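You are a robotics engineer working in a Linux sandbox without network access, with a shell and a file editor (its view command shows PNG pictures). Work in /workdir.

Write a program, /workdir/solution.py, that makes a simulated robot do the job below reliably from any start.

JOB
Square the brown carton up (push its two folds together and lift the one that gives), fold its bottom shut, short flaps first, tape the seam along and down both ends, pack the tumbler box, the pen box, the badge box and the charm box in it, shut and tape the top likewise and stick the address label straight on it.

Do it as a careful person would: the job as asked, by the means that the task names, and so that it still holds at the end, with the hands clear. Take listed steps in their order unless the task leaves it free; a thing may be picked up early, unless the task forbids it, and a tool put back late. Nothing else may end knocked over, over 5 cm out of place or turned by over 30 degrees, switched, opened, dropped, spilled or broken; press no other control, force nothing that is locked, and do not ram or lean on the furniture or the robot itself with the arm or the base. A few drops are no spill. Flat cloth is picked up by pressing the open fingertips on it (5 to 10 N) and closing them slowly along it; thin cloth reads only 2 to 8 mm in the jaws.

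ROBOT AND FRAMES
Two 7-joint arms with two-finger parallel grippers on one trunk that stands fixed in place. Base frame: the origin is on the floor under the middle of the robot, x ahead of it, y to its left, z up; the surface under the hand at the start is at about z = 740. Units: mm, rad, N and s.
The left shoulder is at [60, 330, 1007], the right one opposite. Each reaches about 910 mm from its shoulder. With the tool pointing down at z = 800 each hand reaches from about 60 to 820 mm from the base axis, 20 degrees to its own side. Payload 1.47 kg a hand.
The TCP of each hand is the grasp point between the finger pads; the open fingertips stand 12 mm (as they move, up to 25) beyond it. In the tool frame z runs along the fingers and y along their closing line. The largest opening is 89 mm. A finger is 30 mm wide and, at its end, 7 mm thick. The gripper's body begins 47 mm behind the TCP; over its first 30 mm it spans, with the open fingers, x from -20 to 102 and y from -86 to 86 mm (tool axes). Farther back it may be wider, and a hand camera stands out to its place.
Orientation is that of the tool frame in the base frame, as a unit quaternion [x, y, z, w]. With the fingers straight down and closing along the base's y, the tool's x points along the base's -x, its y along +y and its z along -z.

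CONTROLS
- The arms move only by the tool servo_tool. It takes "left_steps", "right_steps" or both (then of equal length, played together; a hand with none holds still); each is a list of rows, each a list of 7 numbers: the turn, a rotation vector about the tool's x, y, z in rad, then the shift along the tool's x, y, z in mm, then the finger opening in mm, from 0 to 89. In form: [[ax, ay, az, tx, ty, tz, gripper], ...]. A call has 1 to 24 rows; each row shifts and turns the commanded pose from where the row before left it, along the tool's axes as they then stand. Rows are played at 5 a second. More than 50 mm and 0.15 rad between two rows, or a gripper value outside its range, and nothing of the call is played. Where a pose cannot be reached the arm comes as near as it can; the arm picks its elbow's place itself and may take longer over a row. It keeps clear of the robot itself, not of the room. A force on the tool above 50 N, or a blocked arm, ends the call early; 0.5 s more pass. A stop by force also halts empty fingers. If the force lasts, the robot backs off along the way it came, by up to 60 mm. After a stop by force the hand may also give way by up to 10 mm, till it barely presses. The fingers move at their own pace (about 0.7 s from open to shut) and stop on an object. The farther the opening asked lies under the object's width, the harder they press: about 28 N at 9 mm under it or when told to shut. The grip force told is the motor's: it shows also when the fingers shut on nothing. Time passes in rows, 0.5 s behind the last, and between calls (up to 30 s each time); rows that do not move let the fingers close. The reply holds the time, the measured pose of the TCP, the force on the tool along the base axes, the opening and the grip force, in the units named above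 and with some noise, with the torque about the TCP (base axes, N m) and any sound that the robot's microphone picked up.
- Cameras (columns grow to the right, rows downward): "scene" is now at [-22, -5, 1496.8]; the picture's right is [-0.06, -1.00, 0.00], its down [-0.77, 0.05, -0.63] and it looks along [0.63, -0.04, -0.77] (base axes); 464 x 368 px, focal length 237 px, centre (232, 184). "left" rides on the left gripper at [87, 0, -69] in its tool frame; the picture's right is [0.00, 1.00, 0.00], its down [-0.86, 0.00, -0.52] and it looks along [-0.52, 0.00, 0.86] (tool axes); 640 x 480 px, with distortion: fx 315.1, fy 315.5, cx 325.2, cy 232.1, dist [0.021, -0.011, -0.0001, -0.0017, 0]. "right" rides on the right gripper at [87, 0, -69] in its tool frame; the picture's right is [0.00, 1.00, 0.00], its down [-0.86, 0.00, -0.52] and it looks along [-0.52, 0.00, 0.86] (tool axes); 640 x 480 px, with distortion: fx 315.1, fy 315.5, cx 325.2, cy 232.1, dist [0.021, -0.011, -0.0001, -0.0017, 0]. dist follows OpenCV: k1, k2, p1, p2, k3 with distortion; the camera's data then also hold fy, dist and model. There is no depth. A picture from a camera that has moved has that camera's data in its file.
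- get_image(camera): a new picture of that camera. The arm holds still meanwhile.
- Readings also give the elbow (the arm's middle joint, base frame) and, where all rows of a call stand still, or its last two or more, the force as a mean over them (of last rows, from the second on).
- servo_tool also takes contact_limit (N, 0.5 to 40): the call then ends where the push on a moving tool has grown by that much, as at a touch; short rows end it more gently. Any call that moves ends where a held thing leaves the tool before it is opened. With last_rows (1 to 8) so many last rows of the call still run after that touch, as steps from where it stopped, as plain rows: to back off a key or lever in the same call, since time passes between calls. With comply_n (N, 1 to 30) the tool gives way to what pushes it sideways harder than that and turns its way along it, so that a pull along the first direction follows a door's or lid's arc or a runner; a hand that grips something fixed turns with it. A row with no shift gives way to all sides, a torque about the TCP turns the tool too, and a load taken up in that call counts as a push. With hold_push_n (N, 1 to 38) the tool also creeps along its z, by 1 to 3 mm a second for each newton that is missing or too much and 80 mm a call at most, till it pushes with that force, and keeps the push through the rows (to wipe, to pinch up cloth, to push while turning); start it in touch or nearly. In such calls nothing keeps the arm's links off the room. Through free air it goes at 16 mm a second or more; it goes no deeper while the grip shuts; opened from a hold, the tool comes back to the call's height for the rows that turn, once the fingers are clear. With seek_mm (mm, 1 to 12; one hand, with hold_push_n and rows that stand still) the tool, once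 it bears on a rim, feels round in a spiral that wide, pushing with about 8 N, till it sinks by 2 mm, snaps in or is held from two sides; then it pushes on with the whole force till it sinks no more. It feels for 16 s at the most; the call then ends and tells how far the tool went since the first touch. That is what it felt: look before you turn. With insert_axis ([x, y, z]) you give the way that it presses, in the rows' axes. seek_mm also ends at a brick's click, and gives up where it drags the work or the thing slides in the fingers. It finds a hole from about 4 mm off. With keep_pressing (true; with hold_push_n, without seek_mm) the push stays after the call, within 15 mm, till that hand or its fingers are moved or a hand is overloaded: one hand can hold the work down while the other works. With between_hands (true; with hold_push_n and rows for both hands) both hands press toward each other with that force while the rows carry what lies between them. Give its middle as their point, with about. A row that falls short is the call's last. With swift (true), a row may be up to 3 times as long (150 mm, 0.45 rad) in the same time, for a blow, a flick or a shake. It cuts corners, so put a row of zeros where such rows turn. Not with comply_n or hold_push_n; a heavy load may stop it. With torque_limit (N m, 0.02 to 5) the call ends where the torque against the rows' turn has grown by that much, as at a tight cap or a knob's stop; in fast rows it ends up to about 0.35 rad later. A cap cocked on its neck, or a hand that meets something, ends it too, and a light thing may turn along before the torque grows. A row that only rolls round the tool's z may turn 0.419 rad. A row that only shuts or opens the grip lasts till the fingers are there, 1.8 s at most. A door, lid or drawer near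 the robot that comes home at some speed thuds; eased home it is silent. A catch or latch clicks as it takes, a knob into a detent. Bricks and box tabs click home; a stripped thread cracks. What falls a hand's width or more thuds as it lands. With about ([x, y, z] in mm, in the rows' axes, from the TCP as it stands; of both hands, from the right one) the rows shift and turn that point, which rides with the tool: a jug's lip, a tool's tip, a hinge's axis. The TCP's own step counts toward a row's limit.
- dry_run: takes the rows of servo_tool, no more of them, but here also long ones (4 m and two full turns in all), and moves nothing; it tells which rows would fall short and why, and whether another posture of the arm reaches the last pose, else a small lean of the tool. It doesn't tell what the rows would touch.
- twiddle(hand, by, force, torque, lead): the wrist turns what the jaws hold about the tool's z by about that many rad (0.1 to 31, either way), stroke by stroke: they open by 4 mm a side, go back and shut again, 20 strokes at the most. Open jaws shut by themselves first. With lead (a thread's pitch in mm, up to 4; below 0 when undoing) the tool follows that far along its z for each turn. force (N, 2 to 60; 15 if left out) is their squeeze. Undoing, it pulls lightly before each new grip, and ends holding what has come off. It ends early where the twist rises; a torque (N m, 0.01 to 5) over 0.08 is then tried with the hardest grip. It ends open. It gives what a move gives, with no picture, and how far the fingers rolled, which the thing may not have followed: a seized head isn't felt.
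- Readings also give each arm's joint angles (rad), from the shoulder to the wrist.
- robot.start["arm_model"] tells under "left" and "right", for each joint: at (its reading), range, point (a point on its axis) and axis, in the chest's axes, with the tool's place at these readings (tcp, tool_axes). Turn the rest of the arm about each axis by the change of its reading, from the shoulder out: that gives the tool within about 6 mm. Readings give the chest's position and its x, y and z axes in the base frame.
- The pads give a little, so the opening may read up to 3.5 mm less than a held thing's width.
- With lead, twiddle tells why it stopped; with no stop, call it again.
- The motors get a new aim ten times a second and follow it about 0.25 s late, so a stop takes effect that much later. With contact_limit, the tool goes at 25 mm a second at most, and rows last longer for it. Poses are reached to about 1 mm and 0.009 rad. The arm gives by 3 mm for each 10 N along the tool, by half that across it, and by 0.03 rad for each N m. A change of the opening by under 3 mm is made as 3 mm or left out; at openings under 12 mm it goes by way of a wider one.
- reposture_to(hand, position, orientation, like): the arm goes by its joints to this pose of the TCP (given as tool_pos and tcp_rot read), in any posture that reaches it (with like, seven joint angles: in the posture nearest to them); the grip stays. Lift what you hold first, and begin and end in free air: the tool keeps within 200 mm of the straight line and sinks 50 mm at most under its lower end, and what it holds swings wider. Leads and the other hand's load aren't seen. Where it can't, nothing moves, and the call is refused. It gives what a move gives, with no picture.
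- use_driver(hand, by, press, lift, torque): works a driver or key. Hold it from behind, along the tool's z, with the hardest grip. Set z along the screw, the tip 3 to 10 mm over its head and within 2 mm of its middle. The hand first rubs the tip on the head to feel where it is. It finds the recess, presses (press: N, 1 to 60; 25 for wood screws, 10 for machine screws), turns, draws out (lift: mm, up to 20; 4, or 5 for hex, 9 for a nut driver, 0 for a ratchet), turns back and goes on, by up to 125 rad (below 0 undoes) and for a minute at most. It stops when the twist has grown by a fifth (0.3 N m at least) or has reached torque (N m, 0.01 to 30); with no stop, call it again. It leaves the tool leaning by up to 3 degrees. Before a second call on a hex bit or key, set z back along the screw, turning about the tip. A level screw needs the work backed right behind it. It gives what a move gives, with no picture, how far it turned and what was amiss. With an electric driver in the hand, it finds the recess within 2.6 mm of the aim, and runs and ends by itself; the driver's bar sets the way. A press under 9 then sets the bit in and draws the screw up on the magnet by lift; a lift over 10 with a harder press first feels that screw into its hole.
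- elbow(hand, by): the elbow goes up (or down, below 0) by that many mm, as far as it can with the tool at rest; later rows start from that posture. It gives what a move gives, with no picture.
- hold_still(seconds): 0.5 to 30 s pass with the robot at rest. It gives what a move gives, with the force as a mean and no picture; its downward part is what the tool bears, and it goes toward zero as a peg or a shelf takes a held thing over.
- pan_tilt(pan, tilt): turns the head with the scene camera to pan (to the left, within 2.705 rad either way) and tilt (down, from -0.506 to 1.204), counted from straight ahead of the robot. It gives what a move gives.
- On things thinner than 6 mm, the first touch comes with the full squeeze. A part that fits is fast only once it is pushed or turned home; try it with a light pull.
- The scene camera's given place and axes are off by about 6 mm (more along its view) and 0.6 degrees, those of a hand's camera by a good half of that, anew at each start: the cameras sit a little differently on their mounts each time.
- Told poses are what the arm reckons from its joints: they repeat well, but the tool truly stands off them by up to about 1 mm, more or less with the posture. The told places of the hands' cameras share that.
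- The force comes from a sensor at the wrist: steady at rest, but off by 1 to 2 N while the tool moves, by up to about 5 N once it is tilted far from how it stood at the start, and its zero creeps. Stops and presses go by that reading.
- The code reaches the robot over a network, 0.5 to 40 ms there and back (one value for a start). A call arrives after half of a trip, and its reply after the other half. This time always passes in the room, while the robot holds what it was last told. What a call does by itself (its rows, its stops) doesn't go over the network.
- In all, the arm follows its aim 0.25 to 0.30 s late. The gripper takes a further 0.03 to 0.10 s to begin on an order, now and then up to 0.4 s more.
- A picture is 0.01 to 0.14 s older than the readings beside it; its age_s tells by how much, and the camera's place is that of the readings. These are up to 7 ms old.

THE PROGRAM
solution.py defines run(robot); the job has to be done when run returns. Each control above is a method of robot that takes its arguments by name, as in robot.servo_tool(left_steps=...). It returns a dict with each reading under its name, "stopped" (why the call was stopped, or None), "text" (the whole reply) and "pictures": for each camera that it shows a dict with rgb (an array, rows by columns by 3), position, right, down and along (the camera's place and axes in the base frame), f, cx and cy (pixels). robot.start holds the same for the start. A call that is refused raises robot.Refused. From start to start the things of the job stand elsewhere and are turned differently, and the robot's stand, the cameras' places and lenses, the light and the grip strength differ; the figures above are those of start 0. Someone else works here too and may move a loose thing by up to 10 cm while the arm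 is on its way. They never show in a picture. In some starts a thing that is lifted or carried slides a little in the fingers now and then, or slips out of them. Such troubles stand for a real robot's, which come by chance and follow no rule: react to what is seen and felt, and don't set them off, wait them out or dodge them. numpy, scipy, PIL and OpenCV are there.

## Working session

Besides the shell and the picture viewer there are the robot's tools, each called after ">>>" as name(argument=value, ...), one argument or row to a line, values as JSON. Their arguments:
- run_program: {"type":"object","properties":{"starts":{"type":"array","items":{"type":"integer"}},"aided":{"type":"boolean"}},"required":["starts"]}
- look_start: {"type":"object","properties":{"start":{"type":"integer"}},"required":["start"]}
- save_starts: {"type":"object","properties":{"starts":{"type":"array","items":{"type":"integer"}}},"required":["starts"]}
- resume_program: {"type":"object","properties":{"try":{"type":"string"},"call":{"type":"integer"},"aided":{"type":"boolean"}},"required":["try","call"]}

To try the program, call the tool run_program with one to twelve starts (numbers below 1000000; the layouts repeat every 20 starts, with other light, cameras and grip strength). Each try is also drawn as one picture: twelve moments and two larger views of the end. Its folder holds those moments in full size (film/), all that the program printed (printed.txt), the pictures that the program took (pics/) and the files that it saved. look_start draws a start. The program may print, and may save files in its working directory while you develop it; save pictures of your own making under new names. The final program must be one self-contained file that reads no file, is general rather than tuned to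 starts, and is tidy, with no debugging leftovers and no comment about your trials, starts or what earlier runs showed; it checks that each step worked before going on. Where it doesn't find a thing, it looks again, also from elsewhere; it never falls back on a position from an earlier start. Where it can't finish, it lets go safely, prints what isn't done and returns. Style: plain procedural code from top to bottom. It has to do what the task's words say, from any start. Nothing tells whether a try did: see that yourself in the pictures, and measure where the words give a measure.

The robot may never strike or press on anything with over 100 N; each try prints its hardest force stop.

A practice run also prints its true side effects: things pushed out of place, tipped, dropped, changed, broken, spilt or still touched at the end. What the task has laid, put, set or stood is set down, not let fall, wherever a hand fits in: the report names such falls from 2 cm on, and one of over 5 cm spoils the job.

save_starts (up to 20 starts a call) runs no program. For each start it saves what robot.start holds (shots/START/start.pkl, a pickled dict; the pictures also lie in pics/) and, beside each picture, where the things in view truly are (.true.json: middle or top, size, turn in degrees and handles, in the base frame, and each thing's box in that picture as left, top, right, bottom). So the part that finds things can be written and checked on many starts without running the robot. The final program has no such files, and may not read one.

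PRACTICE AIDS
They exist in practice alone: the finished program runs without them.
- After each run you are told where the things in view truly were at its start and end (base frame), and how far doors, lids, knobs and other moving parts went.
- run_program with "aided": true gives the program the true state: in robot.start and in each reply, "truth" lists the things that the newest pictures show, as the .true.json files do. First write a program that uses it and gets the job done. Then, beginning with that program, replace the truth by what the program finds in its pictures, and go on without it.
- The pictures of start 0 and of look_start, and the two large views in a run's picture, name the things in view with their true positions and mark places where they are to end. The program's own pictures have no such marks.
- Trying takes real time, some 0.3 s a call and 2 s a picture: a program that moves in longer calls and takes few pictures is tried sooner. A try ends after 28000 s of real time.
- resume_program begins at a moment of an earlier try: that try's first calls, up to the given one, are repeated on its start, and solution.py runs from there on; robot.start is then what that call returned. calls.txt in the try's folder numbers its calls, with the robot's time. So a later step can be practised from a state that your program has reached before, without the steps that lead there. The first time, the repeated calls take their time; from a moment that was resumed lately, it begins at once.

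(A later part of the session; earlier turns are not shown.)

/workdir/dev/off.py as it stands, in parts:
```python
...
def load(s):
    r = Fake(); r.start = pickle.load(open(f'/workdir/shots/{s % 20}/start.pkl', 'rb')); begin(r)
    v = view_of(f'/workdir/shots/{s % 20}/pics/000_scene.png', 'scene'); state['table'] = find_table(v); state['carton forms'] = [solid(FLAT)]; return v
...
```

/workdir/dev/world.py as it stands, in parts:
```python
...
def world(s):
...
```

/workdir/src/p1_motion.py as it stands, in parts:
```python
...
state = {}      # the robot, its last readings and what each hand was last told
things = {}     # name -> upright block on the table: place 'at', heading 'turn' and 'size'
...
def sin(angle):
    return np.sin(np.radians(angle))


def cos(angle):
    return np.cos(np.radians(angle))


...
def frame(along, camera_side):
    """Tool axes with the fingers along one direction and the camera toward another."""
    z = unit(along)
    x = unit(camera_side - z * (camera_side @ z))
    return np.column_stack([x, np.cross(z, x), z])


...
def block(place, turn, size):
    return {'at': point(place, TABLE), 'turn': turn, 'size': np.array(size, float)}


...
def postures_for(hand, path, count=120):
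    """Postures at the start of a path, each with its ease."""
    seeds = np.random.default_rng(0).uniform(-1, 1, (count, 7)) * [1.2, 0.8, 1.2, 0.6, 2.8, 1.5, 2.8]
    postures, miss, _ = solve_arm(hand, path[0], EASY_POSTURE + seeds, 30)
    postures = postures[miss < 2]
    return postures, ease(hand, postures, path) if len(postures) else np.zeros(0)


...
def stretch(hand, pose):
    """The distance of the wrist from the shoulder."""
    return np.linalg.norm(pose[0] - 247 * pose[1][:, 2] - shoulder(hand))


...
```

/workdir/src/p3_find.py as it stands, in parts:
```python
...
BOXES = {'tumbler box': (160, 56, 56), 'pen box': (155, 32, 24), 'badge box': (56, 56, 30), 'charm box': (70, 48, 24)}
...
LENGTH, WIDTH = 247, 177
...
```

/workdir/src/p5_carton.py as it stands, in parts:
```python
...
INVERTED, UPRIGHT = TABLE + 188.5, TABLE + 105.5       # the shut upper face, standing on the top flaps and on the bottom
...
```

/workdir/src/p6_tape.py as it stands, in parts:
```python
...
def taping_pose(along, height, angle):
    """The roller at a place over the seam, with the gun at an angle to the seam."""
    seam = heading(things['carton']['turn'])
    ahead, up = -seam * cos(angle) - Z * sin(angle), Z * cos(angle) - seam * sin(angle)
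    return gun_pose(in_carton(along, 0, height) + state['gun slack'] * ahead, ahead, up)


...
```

```bash
cd /workdir/runs; python3 - <<'E'
import cv2,numpy as np
a=cv2.imread('032_start0/film/11_914s.png'); print(a.shape)
b=cv2.imread('032_start7/film/'+sorted(__import__('os').listdir('032_start7/film'))[-1])
c=cv2.imread('032_start0/v12.png'); d=cv2.imread('032_start0/v13.png')
f=lambda im:cv2.resize(im[130:280,200:400],(640,480),interpolation=cv2.INTER_CUBIC)
cv2.imwrite('/workdir/tmp/m.png',np.vstack([np.hstack([f(a),f(b)]),np.hstack([cv2.resize(c[60:330,140:500],(640,480),interpolation=cv2.INTER_CUBIC),d])]))
E
head -c 1500 032_start3/calls.txt; grep -c . 032_start3/calls.txt
```

```text
(400, 640, 3)
1 3.9 s servo_tool
2 9.8 s reposture_to
3 10.8 s servo_tool
4 10.8 s get_image
5 15.9 s servo_tool
6 15.9 s get_image
7 19.1 s servo_tool
8 19.1 s get_image
9 23.1 s servo_tool
10 23.1 s get_image
11 25.5 s servo_tool
12 25.5 s get_image
13 28.2 s hold_still
14 30.1 s hold_still
15 45.6 s servo_tool
16 45.6 s get_image
17 47.6 s servo_tool
18 49.6 s servo_tool
19 51.4 s servo_tool
20 52.5 s servo_tool
21 53.7 s servo_tool
22 55.3 s servo_tool
23 59.3 s reposture_to
24 63.3 s servo_tool
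25 67.0 s servo_tool
26 69.7 s servo_tool
27 70.7 s servo_tool
28 72.9 s servo_tool
29 73.6 s servo_tool
30 76.2 s servo_tool
31 78.0 s servo_tool
32 78.0 s get_image
33 80.7 s servo_tool
34 84.7 s servo_tool
35 86.1 s servo_tool
36 86.9 s servo_tool
37 87.7 s servo_tool
38 88.4 s servo_tool
39 89.8 s servo_tool
40 90.6 s servo_tool
41 91.3 s servo_tool
42 96.7 s servo_tool
43 100.1 s servo_tool
44 102.0 s servo_tool
45 102.8 s servo_tool
46 105.6 s servo_tool
47 106.4 s servo_tool
48 110.0 s servo_tool
49 112.2 s servo_tool
50 112.2 s get_image
51 114.1 s servo_tool
52 114.1 s get_image
53 115.6 s servo_tool
54 115.7 s get_image
55 120.0 s reposture_to
56 121.8 s servo_tool
57 124.2 s servo_tool
58 126.8 s servo_tool
59 132.2 s servo_tool
60 133.0 s servo_tool
61 137.1 s servo_tool
62 137.9 s servo_tool
63 138.9 s servo_tool
64 140.8 s servo_tool
65 143.8 s servo_tool
66 159.3 s hold_still
67 162.7 s servo_tool
68 164.5 s servo_tool
69 165.2 s servo_tool
70 169.1 s servo_tool
71 171.2 s servo_201
```

View /workdir/tmp/m.png

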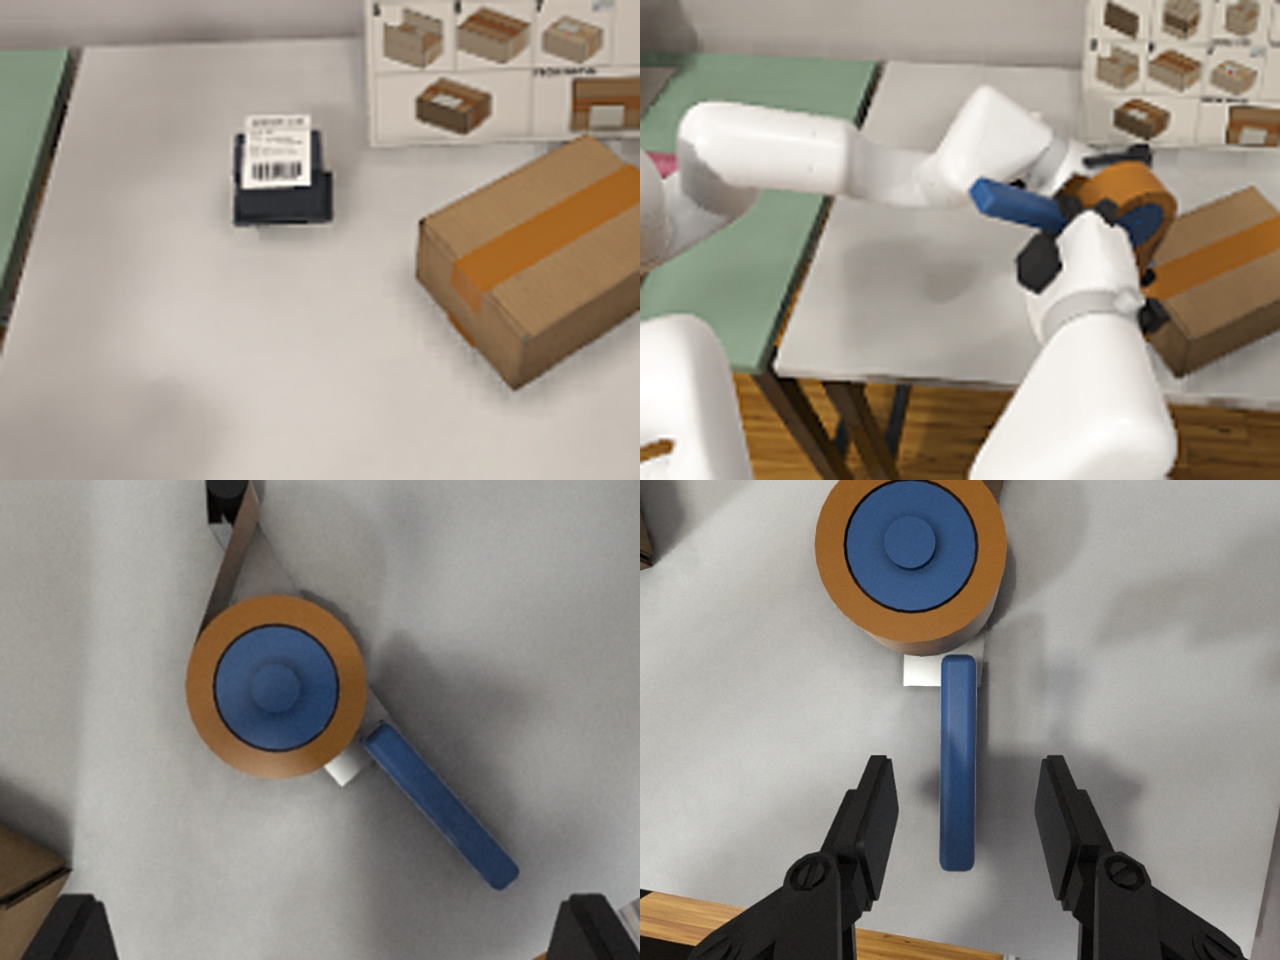

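```bash
cd /workdir/runs; for r in 019 020 021; do echo "--- $r"; cut -c1-170 ${r}_start0/printed.txt | head -60; done; grep -o "right_finger_force[^,]*" -r 032_start3/calls.txt | head -2
```

```text
--- 019
[begin] t=203.1 l [ 487.1 -169.2  952.8] F[ 0.1 -1.6  9.4] w78 | r [ 519.  -485.  1114.8] F[-0.2 -0.3 -0.3] w0 
[lean] t=205.0 l [ 487.6 -160.8  948.8] F[ 0.2 -1.7 15.7] w78 | r [ 518.8 -485.  1114.8] F[-0.3 -0.1 -0.3] w0 
   T  [399.0, -241.0, 876.0] -90.0 90  kbf=90.3 ktf=1.6 kw=90.1 fbf=90.3 ftf=0.9 lbf=90 ltf=-0 lw=89.9 rbf=90
   reach right [0.69, -0.61, -1.47, 2.46, -0.35, 0.47, -0.74] [0.686, -0.595, -1.473, 2.457, -0.333, 0.471, -0.752] t 207.2
[down] t=210.0 l [ 488.  -160.7  948.8] F[ 0.  -2.2 15.4] w78 | r [ 432.5 -615.6  772.6] F[-0.6 -0.3 -0.2] w50 
[grip] t=211.3 l [ 488.  -160.7  948.8] F[-0.7 -1.2 15.9] w78 | r [ 432.1 -615.7  772.9] F[ 0.1 -0.4 -0.4] w22 
22.1 27.9
[turned] t=218.8 l [ 487.8 -160.6  948.9] F[ 0.3 -1.9 15.5] w78 | r [ 485.7 -489.6 1177.3] F[-0.9 -0.6 -4.5] w22 
   J [0.239, 0.401, 0.546, 1.902, 1.218, 0.529, -1.881] [0.717, -1.145, -0.841, 2.44, -1.169, 0.661, -2.805]
{'name': 'blue tape gun', 'centre': [489.0, -513.0, 1135.0], 'size': [307.0, 125.0, 58.0], 'yaw': -89.0, 'tilt': 90, 'foot_top_z': [974.0, 1296.0], 'handles': [[489.0, -4
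[near] t=220.8 l [ 487.8 -160.6  948.9] F[ 0.1 -1.9 15.6] w78 | r [ 483.8 -409.8 1072.5] F[-0.7 -0.7 -4.5] w22 
   J [0.239, 0.401, 0.546, 1.902, 1.218, 0.529, -1.881] [0.632, -1.012, -0.904, 2.7, -1.574, 0.407, -2.33]
[still] t=221.8 l [ 487.8 -160.6  948.9] F[ 0.1 -1.9 15.7] w78 | r [ 484.1 -410.1 1072.7] F[-0.9 -0.7 -4.3] w22 
[0.16, -0.07, 0.1]
{'name': 'blue tape gun', 'centre': [488.0, -432.0, 1030.0], 'size': [307.0, 125.0, 58.0], 'yaw': -86.0, 'tilt': 90, 'foot_top_z': [870.0, 1189.0], 'handles': [[488.0, -4
[in -145] t=222.7 l [ 487.8 -160.6  948.8] F[ 0.3 -2.2 15.4] w78 | r [ 484.9 -400.6 1072.4] F[-0.9 -0.7 -4.2] w22 
[0.18, -0.07, 0.1] 
[in -140] t=223.6 l [ 487.8 -160.6  948.9] F[ 0.2 -2.  15.7] w78 | r [ 484.5 -395.  1073. ] F[-0.8 -0.7 -4.4] w22 
[0.16, -0.09, 0.08] 
[in -136] t=224.3 l [ 487.8 -160.6  948.8] F[ 0.3 -1.8 15.7] w78 | r [ 484.5 -391.4 1072.6] F[-0.7 -0.7 -4.4] w22 
[0.17, -0.08, 0.11] 
[in -132] t=225.1 l [ 487.8 -160.6  948.8] F[ 0.1 -1.9 15.6] w78 | r [ 485.  -387.6 1072.6] F[-0.8 -1.6 -4.2] w22 
[-0.01, -0.08, 0.09] 
[in -128] t=225.8 l [ 487.8 -160.6  948.8] F[ 0.2 -1.9 15.6] w78 | r [ 484.4 -384.6 1073. ] F[-0.9 -4.4 -4.1] w22 
[-0.49, -0.08, 0.04] 
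[up -35] t=226.8 l [ 487.8 -160.5  948.8] F[ 0.1 -1.6 15.8] w78 | r [ 484.6 -385.  1082.5] F[-1.  -3.7 -4.6] w22 
[-0.41, -0.05, 0.03] 
   T  [399.0, -241.0, 877.0] -90.0 90  kbf=90.3 kw=90 fbf=90.3 ftf=0.9 lbf=90 ltf=-0 lw=90 rbf=90 rtf=-0
[up -20] t=227.9 l [ 487.8 -160.3  948.9] F[-0.2 -1.2 15.8] w78 | r [ 484.2 -384.5 1096.6] F[-0.8 -4.1 -4.4] w22 
[-0.51, -0.09, 0.0] 
   T  [399.0, -241.0, 877.0] -90.0 90  kbf=90.3 kw=90 fbf=90.3 ftf=0.9 lbf=90 ltf=-0 lw=90 rbf=90 rtf=-0
[up -5] t=229.1 l [ 487.9 -160.1  948.8] F[-0.5 -0.5 16.2] w78 | r [ 484.5 -384.  1111.8] F[-1.1 -4.3 -4.6] w22 
[-0.5, -0.02, 0.04] 
   T  [399.0, -240.0, 877.0] -90.0 90  kbf=90.3 kw=90 fbf=90.3 ftf=0.9 lbf=90 ltf=-0 lw=90 rbf=90 rtf=-0
[over -126] t=230.1 l [ 487.9 -160.6  948.7] F[ 0.4 -1.9 15.7] w78 | r [ 484.8 -381.7 1121.7] F[-0.9 -3.3 -2.1] w22 
[-0.29, -0.02, 0.13] heard: rip
   T  [399.0, -241.0, 876.0] -90.0 90  kbf=90.3 kw=90 fbf=90.3 ftf=0.9 lbf=90 ltf=-0 lw=90 rbf=90 rtf=-0
[over -120] t=231.1 l [ 487.9 -160.5  948.7] F[ 0.6 -2.1 15.6] w78 | r [ 484.8 -376.5 1124.7] F[-1.4 -4.1 -1.5] w22 
[-0.42, 0.06, 0.15] 
   T  [399.0, -241.0, 876.0] -90.0 90  kbf=90.3 kw=90 fbf=90.3 ftf=0.9 lbf=90 ltf=-0 lw=90 rbf=90 rtf=-0
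[over -110] t=232.0 l [ 487.9 -160.5  948.7] F[ 0.2 -1.6 16. ] w78 | r [ 484.9 -368.2 1126.5] F[-0.6 -7.9  0.8] w22 
[-1.16, -0.05, 0.15] 
   T  [399.0, -241.0, 876.0] -90.0 90  kbf=90.3 kw=90.1 fbf=90.3 ftf=0.9 lbf=90 ltf=-0 lw=89.9 rbf=90 rtf=-0
[over -95] t=233.2 l [ 487.8 -160.5  948.7] F[ 0.5 -2.1 15.8] w78 | r [ 484.3 -349.9 1129.6] F[-0.8 -2.1  6.2] w22 
[0.06, 0.06, 0.13] heard: rip
   T  [399.0, -241.0, 876.0] -90.0 90  kbf=90.3 kw=90.1 fbf=90.3 ftf=0.9 lbf=90 ltf=-0 lw=89.9 rbf=90 rtf=-0
[over -75] t=234.5 l [ 487.8 -160.5  948.7] F[ 0.4 -2.  15.8] w78 | r [ 484.6 -329.4 1129.6] F[-1.4 -1.6  4.7] w22 
[0.08, 0.1, 0.09] heard: rip
   T  [399.0, -241.0, 876.0] -90.0 90  kbf=90.3 kw=90.1 fbf=90.3 ftf=0.9 lbf=90 ltf=-0 lw=89.9 rbf=90 rtf=-0
['brown carton', 'tumbler box', 'inside', 'pen box', 'badge box', 'charm box', 'address label', 'left bottom flap', 'back bottom flap', 'front bottom flap', 'left wall', 
--- 020
[begin] t=234.5 l [ 487.8 -160.5  948.7] F[ 0.4 -2.  15.8] w78 | r [ 484.5 -329.1 1129.8] F[-1.4 -1.6  4.7] w22 
[s -50 dz 6 a 84] t=235.9 l [ 487.8 -160.5  948.7] F[ 0.4 -2.1 15.7] w78 | r [ 484.2 -304.4 1129.8] F[-0.5 -1.8  4.6] w22 
      [0.07, -0.01, 0.12] heard: rip
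[s -25 dz 6 a 84] t=237.2 l [ 487.8 -160.5  948.7] F[ 0.4 -2.  15.7] w78 | r [ 484.4 -278.9 1129.8] F[-1.1 -2.1  6.7] w22 
      [0.05, 0.03, 0.11] heard: rip
[s 0 dz 6 a 84] t=238.6 l [ 487.8 -160.5  948.7] F[ 0.2 -2.  15.7] w78 | r [ 484.8 -254.2 1129.8] F[-0.7 -1.8  6. ] w22 
      [0.08, 0.02, 0.12] heard: rip
   short left [ -1.5 -42.4 -34.3] 1.1 [0.211, 0.349, 0.534, 1.943, 1.204, 0.572, -1.855] 83]
stopped in row 4 (left hand): the held thing left the tool; the commanded pose is now the measured one
[left off] t=240.4 l [ 486.3 -142.9  954.4] F[-0.2 -0.1  0.2] w76 | r [ 485.1 -253.7 1129.7] F[-0.9 -0.7 -2.8] w22 stopped in row 4 (left hand): the held thing left the t
[left away] t=245.2 l [ 592.9  123.5 1010.2] F[-0.4  0.3  0. ] w76 | r [ 485.4 -254.1 1129.6] F[-1.  -1.  -4.1] w22 
   J [0.023, 0.506, 0.038, 1.408, 0.787, 1.595, 1.103] [0.764, -0.833, -0.435, 2.608, -1.335, 0.613, -2.021]
   short right [0.4 1.3 5.9] 0.5 [0.801, -0.654, -0.234, 2.517, -1.311, 0.766, -1.962] 83]
[s 30 dz 6 a 74] t=247.4 l [ 593.2  123.9 1010.5] F[-0.3  0.1  0.4] w76 | r [ 485.1 -190.4 1129.4] F[-1.  -0.9 -2.1] w22 
      [0.13, -0.09, 0.11] 
   short right [-0.6  0.8  5.6] 0.4 [0.836, -0.456, -0.073, 2.393, -1.29, 0.932, -1.948] 83]
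heard: rip
[s 60 dz 6 a 64] t=249.7 l [ 593.2  124.  1010.5] F[-0.2  0.   0.4] w76 | r [ 484.1 -128.3 1122.9] F[-1.2 -0.5 -0.6] w22 
      [0.11, -0.06, 0.12] heard: rip
   short right [-0.7  1.1  6.1] 0.5 [0.867, -0.232, 0.056, 2.234, -1.286, 1.115, -1.962] 83]
heard: rip, rip
[s 90 dz 6 a 54] t=251.8 l [ 593.1  123.9 1010.5] F[-0.3  0.2  0.2] w76 | r [ 484.   -67.1 1111.6] F[-1.2 -0.9 -1.6] w22 
      [0.06, -0.03, 0.12] heard: rip, rip
   short right [-0.9  0.9  6.2] 0.6 [0.902, -0.033, 0.136, 2.093, -1.316, 1.279, -2.012] 83]
[s 110 dz 6 a 44] t=253.8 l [ 593.2  123.8 1010.5] F[-0.2  0.   0.3] w76 | r [ 483.8  -18.9 1094.7] F[-1.  -0.9 -2.4] w22 
      [0.05, -0.07, 0.14] 
[s 122 dz 6 a 40] t=255.0 l [ 593.2  123.8 1010.5] F[-0.2  0.1  0.2] w76 | r [ 483.6    3.9 1086.4] F[-0.7 -0.8 -3.9] w22 
      [0.3, -0.01, 0.15] 
[s 128 dz 5 a 40] t=256.0 l [ 593.2  123.9 1010.5] F[-0.2  0.1  0.3] w76 | r [ 483.9    9.2 1085.4] F[-0.7 -0.8 -4. ] w22 
      [0.3, -0.04, 0.13] 
[s 132 dz 0 a 40] t=256.9 l [ 593.2  123.9 1010.4] F[-0.2  0.1  0.3] w76 | r [ 483.6   13.8 1081. ] F[-0.8 -0.8 -4.2] w22 
      [0.29, -0.05, 0.14] 
[s 134 dz -6 a 40] t=257.9 l [ 593.2  123.9 1010.5] F[-0.3  0.1  0.3] w76 | r [ 483.3   15.7 1073.9] F[-0.9 -0.9 -4. ] w22 
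      [0.3, -0.01, 0.15] 
[s 134 dz -15 a 40] t=258.9 l [ 593.2  123.9 1010.4] F[-0.3  0.1  0.3] w76 | r [ 483.6   16.  1065.5] F[-0.8 -0.5 -4. ] w22 
      [0.33, -0.03, 0.13] 
[s 134 dz -30 a 40] t=260.0 l [ 593.2  123.9 1010.4] F[-0.3  0.   0.3] w76 | r [ 483.5   15.1 1051. ] F[-0.8 -0.3 -4. ] w22 
      [0.36, -0.03, 0.12] 
[s 134 dz -45 a 40] t=261.2 l [ 593.2  123.9 1010.4] F[-0.2  0.   0.3] w76 | r [ 483.4   15.2 1035.6] F[-0.8 -0.4 -3.9] w22 
      [0.35, 0.0, 0.13] 
[s 134 dz -45 a 46] t=262.4 l [ 593.3  123.9 1010.4] F[-0.4  0.2  0.3] w76 | r [ 483.3   -0.6 1047. ] F[-0.4 -0.6 -4. ] w22 
      [0.28, 0.0, 0.07] 
[s 134 dz -45 a 52] t=263.6 l [ 593.2  123.9 1010.4] F[-0.3  0.2  0.1] w76 | r [ 483.5  -18.  1058.2] F[-0.8 -0.1 -3.9] w22 
      [0.32, -0.03, 0.09] 
[s 134 dz -45 a 58] t=264.9 l [ 593.3  123.9 1010.4] F[-0.2  0.1  0.3] w76 | r [ 483.6  -35.  1065.9] F[-1.1 -0.3 -4.5] w22 
      [0.24, -0.06, 0.08] 
[s 134 dz -45 a 64] t=266.1 l [ 593.3  123.9 1010.4] F[-0.2  0.   0.1] w76 | r [ 484.4  -54.9 1072.8] F[-0.9 -0.6 -4.2] w22 
      [0.23, -0.06, 0.09] 
[s 140 dz -45 a 64] t=267.1 l [ 593.2  123.9 1010.4] F[-0.4 -0.1  0. ] w76 | r [ 484.1  -48.  1072.5] F[-0.8 -0.7 -4.1] w22 
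      [0.24, -0.05, 0.11] 
[s 150 dz -45 a 64] t=268.1 l [ 593.2  123.9 1010.4] F[-0.2  0.   0.2] w76 | r [ 483.8  -38.1 1072.7] F[-0.6 -0.8 -4.2] w22 
      [0.25, -0.04, 0.12] 
[s 170 dz -45 a 64] t=269.6 l [ 593.2  123.9 1010.4] F[-0.2  0.1  0.1] w76 | r [ 483.3  -18.2 1073.1] F[-0.7 -0.7 -3.9] w22 
      [0.26, -0.02, 0.12] 
--- 021
[begin] t=225.8 l [ 487.9 -160.6  948.7] F[ 0.2 -1.9 15.6] w78 | r [ 484.4 -384.5 1073.1] F[-0.9 -4.4 -4.1] w22 
s -125 dz -45 a 84 [-1.5 -5.6 -3.8] [-0.4 -1.  16.1] [-0.75, 0.04, 0.03] heard: rip
s -122 dz -45 a 84 [-0.9 -6.6 -3.6] [-0.4 -0.9 16. ] [-0.9, -0.05, 0.07] 
s -119 dz -45 a 84 [-0.9 -7.6 -3.7] [-0.7 -0.1 16.4] [-1.08, -0.04, 0.05] 
s -120 dz -35 a 84 [-0.7 -6.2 -4.8] [-0.9  0.9 16.7] [-0.94, -0.15, -0.02] heard: rip
s -120 dz -25 a 84 [-1.1 -6.5 -4.7] [-0.8  1.2 16.7] [-0.95, -0.02, -0.03] 
s -120 dz -15 a 84 [-1.  -6.6 -4.5] [-0.3  1.1 16.5] [-0.9, -0.11, 0.07] heard: rip
s -120 dz -8 a 84 [-1.2 -6.6 -4.6] [-0.6  1.4 16.7] [-0.91, 0.02, 0.04] 
s -120 dz -25 a 84 [-0.9 -6.5 -3.9] [-0.4  0.4 16.6] [-0.93, -0.06, 0.02] heard: rip
s -120 dz -40 a 84 [-1.  -6.4 -3.5] [ 0.  -0.4 16.2] [-0.92, -0.06, 0.0] heard: rip
s -120 dz -55 a 84 [-0.5 -6.8 -3.8] [ 0.  -0.6 16.2] [-0.99, -0.1, 0.02] 
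s -120 dz -65 a 84 [-0.7 -6.5 -3.6] [ 0.3 -1.3 16. ] [-0.94, -0.12, 0.07] 
s -170 dz -20 a 84 [-0.9 -0.8 -4.3] [ 0.9 -2.2 15.6] [0.16, -0.08, 0.1] 
s -170 dz 60 a 84 [-1.  -0.8 -4.3] [ 0.3 -1.8 15.9] [0.17, -0.08, 0.1] heard: snap
s -60 dz 60 a 84 [-0.6 -1.  -4.1] [ 0.3 -1.8 15.9] [0.17, -0.04, 0.13] 
s -60 dz 20 a 84 [-0.8 -0.6 -4. ] [ 0.5 -1.7 15.9] [0.16, -0.04, 0.08] 
s -60 dz 12 a 84 [-0.7 -0.7 -1.6] [ 0.3 -1.8 15.8] [0.18, -0.02, 0.08] 
s -60 dz 9 a 84 [-0.8 -1.1  3.3] [ 0.5 -1.8 15.7] [0.18, 0.03, 0.09] heard: rip
s -60 dz 6 a 84 [-0.6 -1.3  6.8] [ 0.7 -2.1 15.7] [0.18, 0.03, 0.1] 
s -40 dz 6 a 84 [-0.5 -2.1  8.4] [ 0.3 -1.8 15.8] [0.0, 0.01, 0.1] heard: rip
s -20 dz 6 a 84 [-0.5 -2.4  8.9] [ 0.5 -2.1 15.6] [0.01, 0.04, 0.11] heard: rip
s -20 dz 40 a 84 [-0.8 -0.7 -4.3] [ 0.2 -1.5 15.9] [0.17, -0.09, 0.09] 
s -60 dz 140 a 84 [-0.9 -0.7 -4.5] [ 0.1 -1.7 15.9] [0.15, -0.1, 0.09] heard: snap
[back] t=261.2 l [ 487.8 -160.3  948.6] F[-0.1 -1.6 16. ] w78 | r [ 431.3 -613.6  811.4] F[-0.6  0.  -4.4] w22 

[down] t=262.9 l [ 487.8 -160.3  948.6] F[ 0.1 -1.5 15.9] w78 | r [ 431.4 -615.5  774.1] F[-0.5 -0.4 -4.1] w22 
[open] t=264.2 l [ 487.8 -160.3  948.6] F[ 0.2 -1.7 15.8] w78 | r [ 433.1 -615.9  773.6] F[-0.6 -0.3 -0.1] w50 
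[up] t=266.1 l [ 487.9 -160.3  948.6] F[ 0.  -1.2 15.9] w78 | r [ 432.8 -615.1  901.2] F[-0.5 -0.4  0. ] w89 
   reach right [0.4, -0.17, -0.92, 2.14, 0.41, 1.25, 1.2] [0.358, -0.166, -0.881, 2.143, 0.422, 1.253, 1.192] t 269.2
   short left [ -1.9   1.6 -10. ] 0.8 [0.241, 0.391, 0.539, 1.906, 1.196, 0.539, -1.848] 83]
stopped in row 2 (left hand): the held thing left the tool; the commanded pose is now the measured one
[] t=270.8 l [ 486.  -158.7  950.6] F[-0.9 -0.3  1.8] w76 | r [ 459.4 -453.8  990.7] F[-0.4 -0.4 -0.2] w89 stopped in row 2 (left hand): the held thing left the tool; the
```

```bash
cd /workdir/dev; cat off.py world.py; cat w1.py | head -50; cat ../src/t1.py; ls ../runs/032_start3/*.pkl ../runs/032_start7/*.pkl; python3 - <<'E'
import pickle,numpy as np
d,t,f=pickle.load(open('/workdir/runs/032_start3/'+[x for x in sorted(__import__('os').listdir('/workdir/runs/032_start3')) if 'fold_flaps' in x][0],'rb'))
np.set_printoptions(precision=2,suppress=True)
print(d['model']['right']['range']); print(d['model']['right']['point']); print(d['work place'], d['table']); print(t)
E
```

```text
import json, glob, sys, time, pickle, os
for f in sorted(glob.glob('/workdir/src/p[1-8]_*.py')): exec(open(f).read())
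np.set_printoptions(precision=1, suppress=True, linewidth=200)
def shot(p):
    c = json.load(open(p[:-4] + '.json')); c['rgb'] = cv2.imread(p)[..., ::-1].copy(); return c
class Fake:
    def get_image(self, camera): return {'pictures': {camera: self.s}}
def load(s):
    r = Fake(); r.start = pickle.load(open(f'/workdir/shots/{s % 20}/start.pkl', 'rb')); begin(r)
    v = view_of(f'/workdir/shots/{s % 20}/pics/000_scene.png', 'scene'); state['table'] = find_table(v); state['carton forms'] = [solid(FLAT)]; return v
def view_of(p, cam):
    state['robot'].s = shot(p); return picture(cam)
def hand_from_camera(p, hand):
    c = shot(p); C = np.column_stack([[0, 1, 0], [-0.8554, 0, -0.518], [-0.518, 0, 0.8554]])
    R = np.column_stack([c['right'], c['down'], c['along']]) @ C.T
    state['readings'][hand + '_tool_pos'] = c['position'] - R @ CAMERA_AT; state['readings'][hand + '_tcp_rot'] = Rotation.from_matrix(R).as_quat()
    state['readings'][HANDS[hand == 'left'] + '_tool_pos'] = [330, -520 * SIDE[hand] - 60, 1020]
def truth(s):
    return {t['name']: t for f in glob.glob('/workdir/shots/%d/pics/*.true.json' % s) for t in json.load(open(f))['things']}
def overlay(v, shape, at, turn, im=None):
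    if im is None: im = np.clip(cv2.cvtColor(cv2.merge([v['hue'], v['saturation'], v['value']]), cv2.COLOR_HSV2BGR) * 200, 0, 255).astype(np.uint8)
    m = silhouette(v, shape, at, turn); im[cv2.morphologyEx(m, cv2.MORPH_GRADIENT, np.ones((2, 2))) > 0] = (0, 0, 255); return im
exec(open('off.py').read())
def world(s):
    v = load(s); T = truth(s); near, left = state['table']
    for h in HANDS: state['readings'][h + '_tool_pos'] = [330, 520 * SIDE[h] - 60, 1020]
    state['fixtures'] = [block((near + 660 + step / 2, left - 620), 0, (400 - step, 460, 45 + 1.4 * step)) for step in range(0, 170, 32)]
    for n in BOXES: things[n] = dict(block(T[n]['centre'], T[n]['yaw'], BOXES[n]), form=0)
    c = T.get('brown carton'); things['carton'] = block(np.array(c['centre']) + 85 * heading(c['yaw']), c['yaw'] + 180, FLAT) if c else spot(v, 'carton')
    if not c: things['carton']['turn'] = 90 + wrap(things['carton']['turn'] - 90, 180)
    c = T.get('address label') or T['label block']; things['label block'] = block(c['centre'], c['yaw'] + 90, (117, 104, 92))
    things['gun'] = block((678, -653), -4, (310, 126, 60)) if s == 3 else spot(v, 'gun')
    if s == 9: things['gun'] = block((570, -680), 0, (310, 126, 60))
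exec(open('world.py').read())
def best(hand, path): return '%.2f' % max(-1, max(postures_for(hand, path, 100)[1], default=-9))
def sq(st): return '/'.join(best(h, [squeeze_pose(h, *st[0], 150)] + [squeeze_pose(h, *x, 115) for x in st] + [squeeze_pose(h, *st[-1], 150)]) for h in HANDS)
for s in map(int, sys.argv[1:]):
    world(s); t0 = time.time(); choose_work_place(); c = things['carton']; wp = state['work place']
    print(s, 'wp', wp[:2], 'room %.0f %.0f' % (gaps(room_at_work_place(), fixed_things()).min(), gaps(room_for_erecting(c), fixed_things()).min()), can_erect(c),
      'stand', sq(standing_stages(tube_of(c), c['turn'])), 'swiv', sq(swivelling_stages(wp - 20 * X, STAND_TURN)), 'flip', sq(flipping_stages(wp, 120)), end=' ')
    things['carton'] = block(wp, 120, (247, 177, 188)); state['gun slack'] = 0; rest = resting_gun_pose()
    print('gun', *[best('right', [over(rest), rest, raised('right', rest, 1000), taping_pose(-160, top + 45, 84)] + [taping_pose(*x[:3]) for x in taping_stages(top)]) for top in (INVERTED, UPRIGHT)], end=' ')
    def bring_both(pose_of, *st): print('/'.join(best(h, [pose_of(h, *x) for x in st]) for h in HANDS), end=' '); raise KeyError
    for top in (INVERTED, UPRIGHT):
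        try: fold_short_flaps(top)
        except KeyError: pass
    print(flush=True)
LAY = {0:(440,-245,650,75),1:(564,-275,731,95),2:(392,-230,569,124),3:(605,-352,705,17),5:(415,-151,571,189),6:(585,-130,732,224),9:(506,-330,643,30),12:(414,-348,667,34),13:(386,-298,670,49),18:(633,-187,856,118)}
def viewpoint(target, distance, side, tilt):
    axes = frame(heading(side) * sin(tilt + 24) - Z * cos(tilt + 24), heading(side))
    return target - distance * (heading(side) * sin(tilt) - Z * cos(tilt)) - axes @ [87, 0, -69], axes, 89
def look(hand, target, distance, tilt, name, side=None):
    side = bearing(target - shoulder(hand)) if side is None else side
    while stretch(hand, viewpoint(target, distance, side, tilt)) > 680: tilt += 5
    travel(hand, viewpoint(target, distance, side, tilt)); save(hand, name)
def run(robot):
    begin(robot)
    c = robot.start['pictures']['scene']; key = round(float(robot.start['left_tool_pos'][0]))
    cx, cy, lx, ly = LAY[KEYS[key]]
    things['label'] = block((lx, ly), 0, (120, 120, 92))
    for h in HANDS: park(h)
    save('scene', 's0')
    a = cv2.cvtColor(robot.get_image(camera='scene')['pictures']['scene']['rgb'], cv2.COLOR_RGB2HSV)
    v, u = np.nonzero((abs(a[..., 0].astype(int) - 110) < 10) & (a[..., 1] > 90) & (np.arange(464) > 280)[None] & (np.arange(368) > 140)[:, None])
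    d = np.array(c['along']) + (u.mean() - c['cx']) / c['f'] * np.array(c['right']) + (v.mean() - c['cy']) / c['f'] * np.array(c['down'])
    gun = c['position'] + d * (770 - c['position'][2]) / d[2]
    look('right', gun + 40 * X, 330, 0, 'gun')
    look('right', point((cx, cy), 750), 450, 0, 'flat'); park('right')
    look('left', point((lx, ly), 820), 260, 35, 'label', 0)
    look('left', point((lx, ly), 820), 260, 0, 'label2')
    look('left', point((lx - 100, ly + 30), 760), 450, 0, 'boxes')
    if KEYS[key] == 0:
        look('left', point((lx, ly), 790), 260, 65, 'label3', -90); park('left')
        look('right', point((474, -591), 770), 260, 55, 'gun2', 90); look('right', point((474, -591), 770), 330, 50, 'gun3', 0)
        park('right'); p = aim('right')
        rows = [[0, 0, 0, 45, 0, 25, 89]] * 14
        print(robot.servo_tool(right_steps=rows)['text'][:900])
        r = robot.servo_tool(right_steps=[[0, 0, 0, -20, 0, 0, 89]]); print(r['right_tool_pos'])
KEYS={379: 0, 476: 1, 438: 2, 462: 3, 381: 5, 409: 6, 454: 9, 376: 12, 383: 13, 412: 18}
../runs/032_start3/at0028_survey.pkl
../runs/032_start3/at0030_choose_work_place.pkl
../runs/032_start3/at0180_square_up.pkl
../runs/032_start3/at0249_stand_carton.pkl
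../runs/032_start3/at0338_fold_flaps.pkl
../runs/032_start7/at0031_survey.pkl
../runs/032_start7/at0033_choose_work_place.pkl
../runs/032_start7/at0094_square_up.pkl
../runs/032_start7/at0158_stand_carton.pkl
../runs/032_start7/at0245_fold_flaps.pkl
../runs/032_start7/at0404_tape_seam.pkl
../runs/032_start7/at0452_flip_carton.pkl
../runs/032_start7/at0536_pack.pkl
../runs/032_start7/at0588_pack.pkl
../runs/032_start7/at0616_pack.pkl
../runs/032_start7/at0655_pack.pkl
../runs/032_start7/at0656_pack_boxes.pkl
../runs/032_start7/at0738_fold_flaps.pkl
[[-3.05  3.05]
 [-2.02  2.06]
 [-3.05  3.05]
 [-0.05  3.16]
 [-3.05  3.05]
 [-1.66  3.11]
 [-3.05  3.05]]
[[  60.  -330.     0. ]
 [  60.  -330.     0. ]
 [ -26.4 -194.5  245. ]
 [  19.6 -205.8  267.5]
 [ 340.7 -348.   265.4]
 [ 340.7 -348.   265.4]
 [ 407.6 -384.   168.3]]
[ 500. -230.  740.] (np.float64(356.0), np.float64(328.0))
{'carton': {'at': array([ 485.12, -226.94,  740.  ]), 'turn': np.float64(122.74408452237918), 'size': array([247. , 177. , 248.5]), 'form': 0, 'clear': np.True_}, 'gun': {'at': array([ 678.78, -653.97,  740.  ]), 'turn': np.float64(-4.401176473360651), 'size': array([310., 126.,  60.]), 'form': 0, 'clear': np.True_}, 'label block': {'at': array([710.63,  14.57, 740.  ]), 'turn': np.float64(162.29990601664795), 'size': array([117., 104.,  92.]), 'form': 0, 'clear': np.True_}, 'tumbler box': {'at': array([612.61, 187.49, 740.  ]), 'turn': np.float64(-6.037150887294196), 'size': array([160.,  56.,  56.]), 'form': 0, 'clear': np.True_}, 'badge box': {'at': array([542.96,  84.38, 740.  ]), 'turn': np.float64(13.745900898470103), 'size': array([56., 56., 30.]), 'form': 0, 'clear': np.True_}, 'charm box': {'at': array([ 682.17, -155.69,  740.  ]), 'turn': np.float64(36.67106980254101), 'size': array([70., 48.,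 24.]), 'form': 0, 'clear': np.True_}, 'pen box': {'at': array([518.05,  -2.24, 740.  ]), 'turn': np.float64(0.0), 'size': array([155.,  32.,  24.]), 'form': 0, 'clear': np.True_}}
```

```bash
cd /workdir/dev; cat > g1.py <<'E'
exec(open('world.py').read())
world(0); state['gun slack']=0
for n in BOXES: things.pop(n)
def gp(roller, ahead, up):
    side = np.cross(ahead, up)
    return roller - 187 * ahead + 33.5 * up + side, frame(ahead * sin(T) - side * cos(T), CS*ahead), 0
gun_pose=gp
def stroke(top,a0,a1):
    h=LENGTH/2+11
    return [taping_pose(*x) for x in [(-h-25,top+30,a0),(-h-25,top-55,a0),(-h,top-55,a0),(-h,top+11,a0),(-40,top+11,(2*a0+a1)/3),(40,top+11,(a0+2*a1)/3),(h,top+11,a1+5),(h,top-55,a1),(h+50,top-45,a1),(h+50,top+40,a1)]]
for CS in (1,-1):
 for T in (15,30,45):
  for turn in (100,120,135):
    out=[]
    for a0,a1 in ((130,20),(130,35),(110,30)):
      for top in (INVERTED,UPRIGHT):
        things['carton']=block((505,-230),turn,(247,177,top-740))
        p=stroke(top,a0,a1); q,s=postures_for('right',p,80)
        out.append('%5.2f'%max(-1,max(s,default=-9)))
      out.append('|')
    print(CS,T,turn,*out, 'wrist',(p[7][0]-247*p[7][1][:,2]).round(), 'stretch %.0f'%max(stretch('right',x) for x in p),flush=True)
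E
python3 g1.py
```

```text
1 15 100  0.50  0.39 |  0.50  0.38 |  0.50  0.41 | wrist [211.  58. 945.] stretch 463
1 15 120  0.44  0.21 |  0.47  0.26 |  0.43  0.28 | wrist [130. -60. 945.] stretch 466
1 15 135  0.24  0.03 |  0.29  0.06 |  0.25  0.04 | wrist [  99. -162.  945.] stretch 549
1 30 100  0.27  0.50 |  0.36  0.50 |  0.38  0.50 | wrist [226. 113. 975.] stretch 521
1 30 120  0.23  0.48 |  0.36  0.50 |  0.36  0.43 | wrist [126.  -3. 975.] stretch 508
1 30 135  0.33  0.30 |  0.27  0.33 |  0.27  0.30 | wrist [  80. -109.  975.] stretch 587
1 45 100  0.14  0.04 |  0.14  0.20 |  0.25  0.15 | wrist [ 257.  164. 1000.] stretch 582
1 45 120  0.12  0.05 |  0.29  0.18 |  0.09  0.31 | wrist [ 137.   55. 1000.] stretch 556
1 45 135 -1.00  0.12 | -1.00  0.28 |  0.34  0.22 | wrist [  76.  -49. 1000.] stretch 628
-1 15 100  0.50  0.37 |  0.50  0.37 |  0.50  0.39 | wrist [211.  58. 945.] stretch 463
-1 15 120  0.42  0.28 |  0.42  0.30 |  0.44  0.28 | wrist [130. -60. 945.] stretch 466
-1 15 135  0.13  0.03 |  0.29  0.04 |  0.28  0.07 | wrist [  99. -162.  945.] stretch 549
-1 30 100  0.50  0.50 |  0.50  0.50 |  0.50  0.50 | wrist [226. 113. 975.] stretch 521
-1 30 120  0.49  0.50 |  0.49  0.49 |  0.50  0.50 | wrist [126.  -3. 975.] stretch 508
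-1 30 135  0.33  0.20 |  0.26  0.33 |  0.27  0.26 | wrist [  80. -109.  975.] stretch 587
-1 45 100  0.50  0.50 |  0.50  0.50 |  0.50  0.50 | wrist [ 257.  164. 1000.] stretch 582
-1 45 120  0.50  0.50 |  0.50  0.50 |  0.50  0.50 | wrist [ 137.   55. 1000.] stretch 556
-1 45 135 -1.00  0.30 | -1.00  0.32 |  0.41  0.31 | wrist [  76.  -49. 1000.] stretch 628
```

```bash
cd /workdir/runs; ls 031_start0 | tr '\n' ' '; python3 - <<'E'
import cv2,numpy as np
ims=[cv2.imread('/workdir/runs/031_start0/%s.png'%n) for n in ('gun','gun2','gun3')]+[cv2.imread('/workdir/runs/032_start0/v02.png')]
out=[]
for a in ims:
    h=cv2.cvtColor(a,cv2.COLOR_BGR2HSV); v,u=np.nonzero((abs(h[...,0].astype(int)-108)<8)&(h[...,1]>120))
    cx,cy=int(np.median(u)),int(np.median(v))-25; x0=np.clip(cx-200,0,240); y0=np.clip(cy-150,0,180)
    out.append(cv2.resize(a[y0:y0+300,x0:x0+400],(800,600),interpolation=cv2.INTER_CUBIC))
cv2.imwrite('/workdir/tmp/m.png',np.vstack([np.hstack(out[:2]),np.hstack(out[2:])]))
E
```

```text
boxes.json boxes.png calls.txt film film.png flat.json flat.png gun.json gun.png gun2.json gun2.png gun3.json gun3.png label.json label.png label2.json label2.png label3.json label3.png log.txt pics printed.txt s0.json s0.png solution.py 
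```

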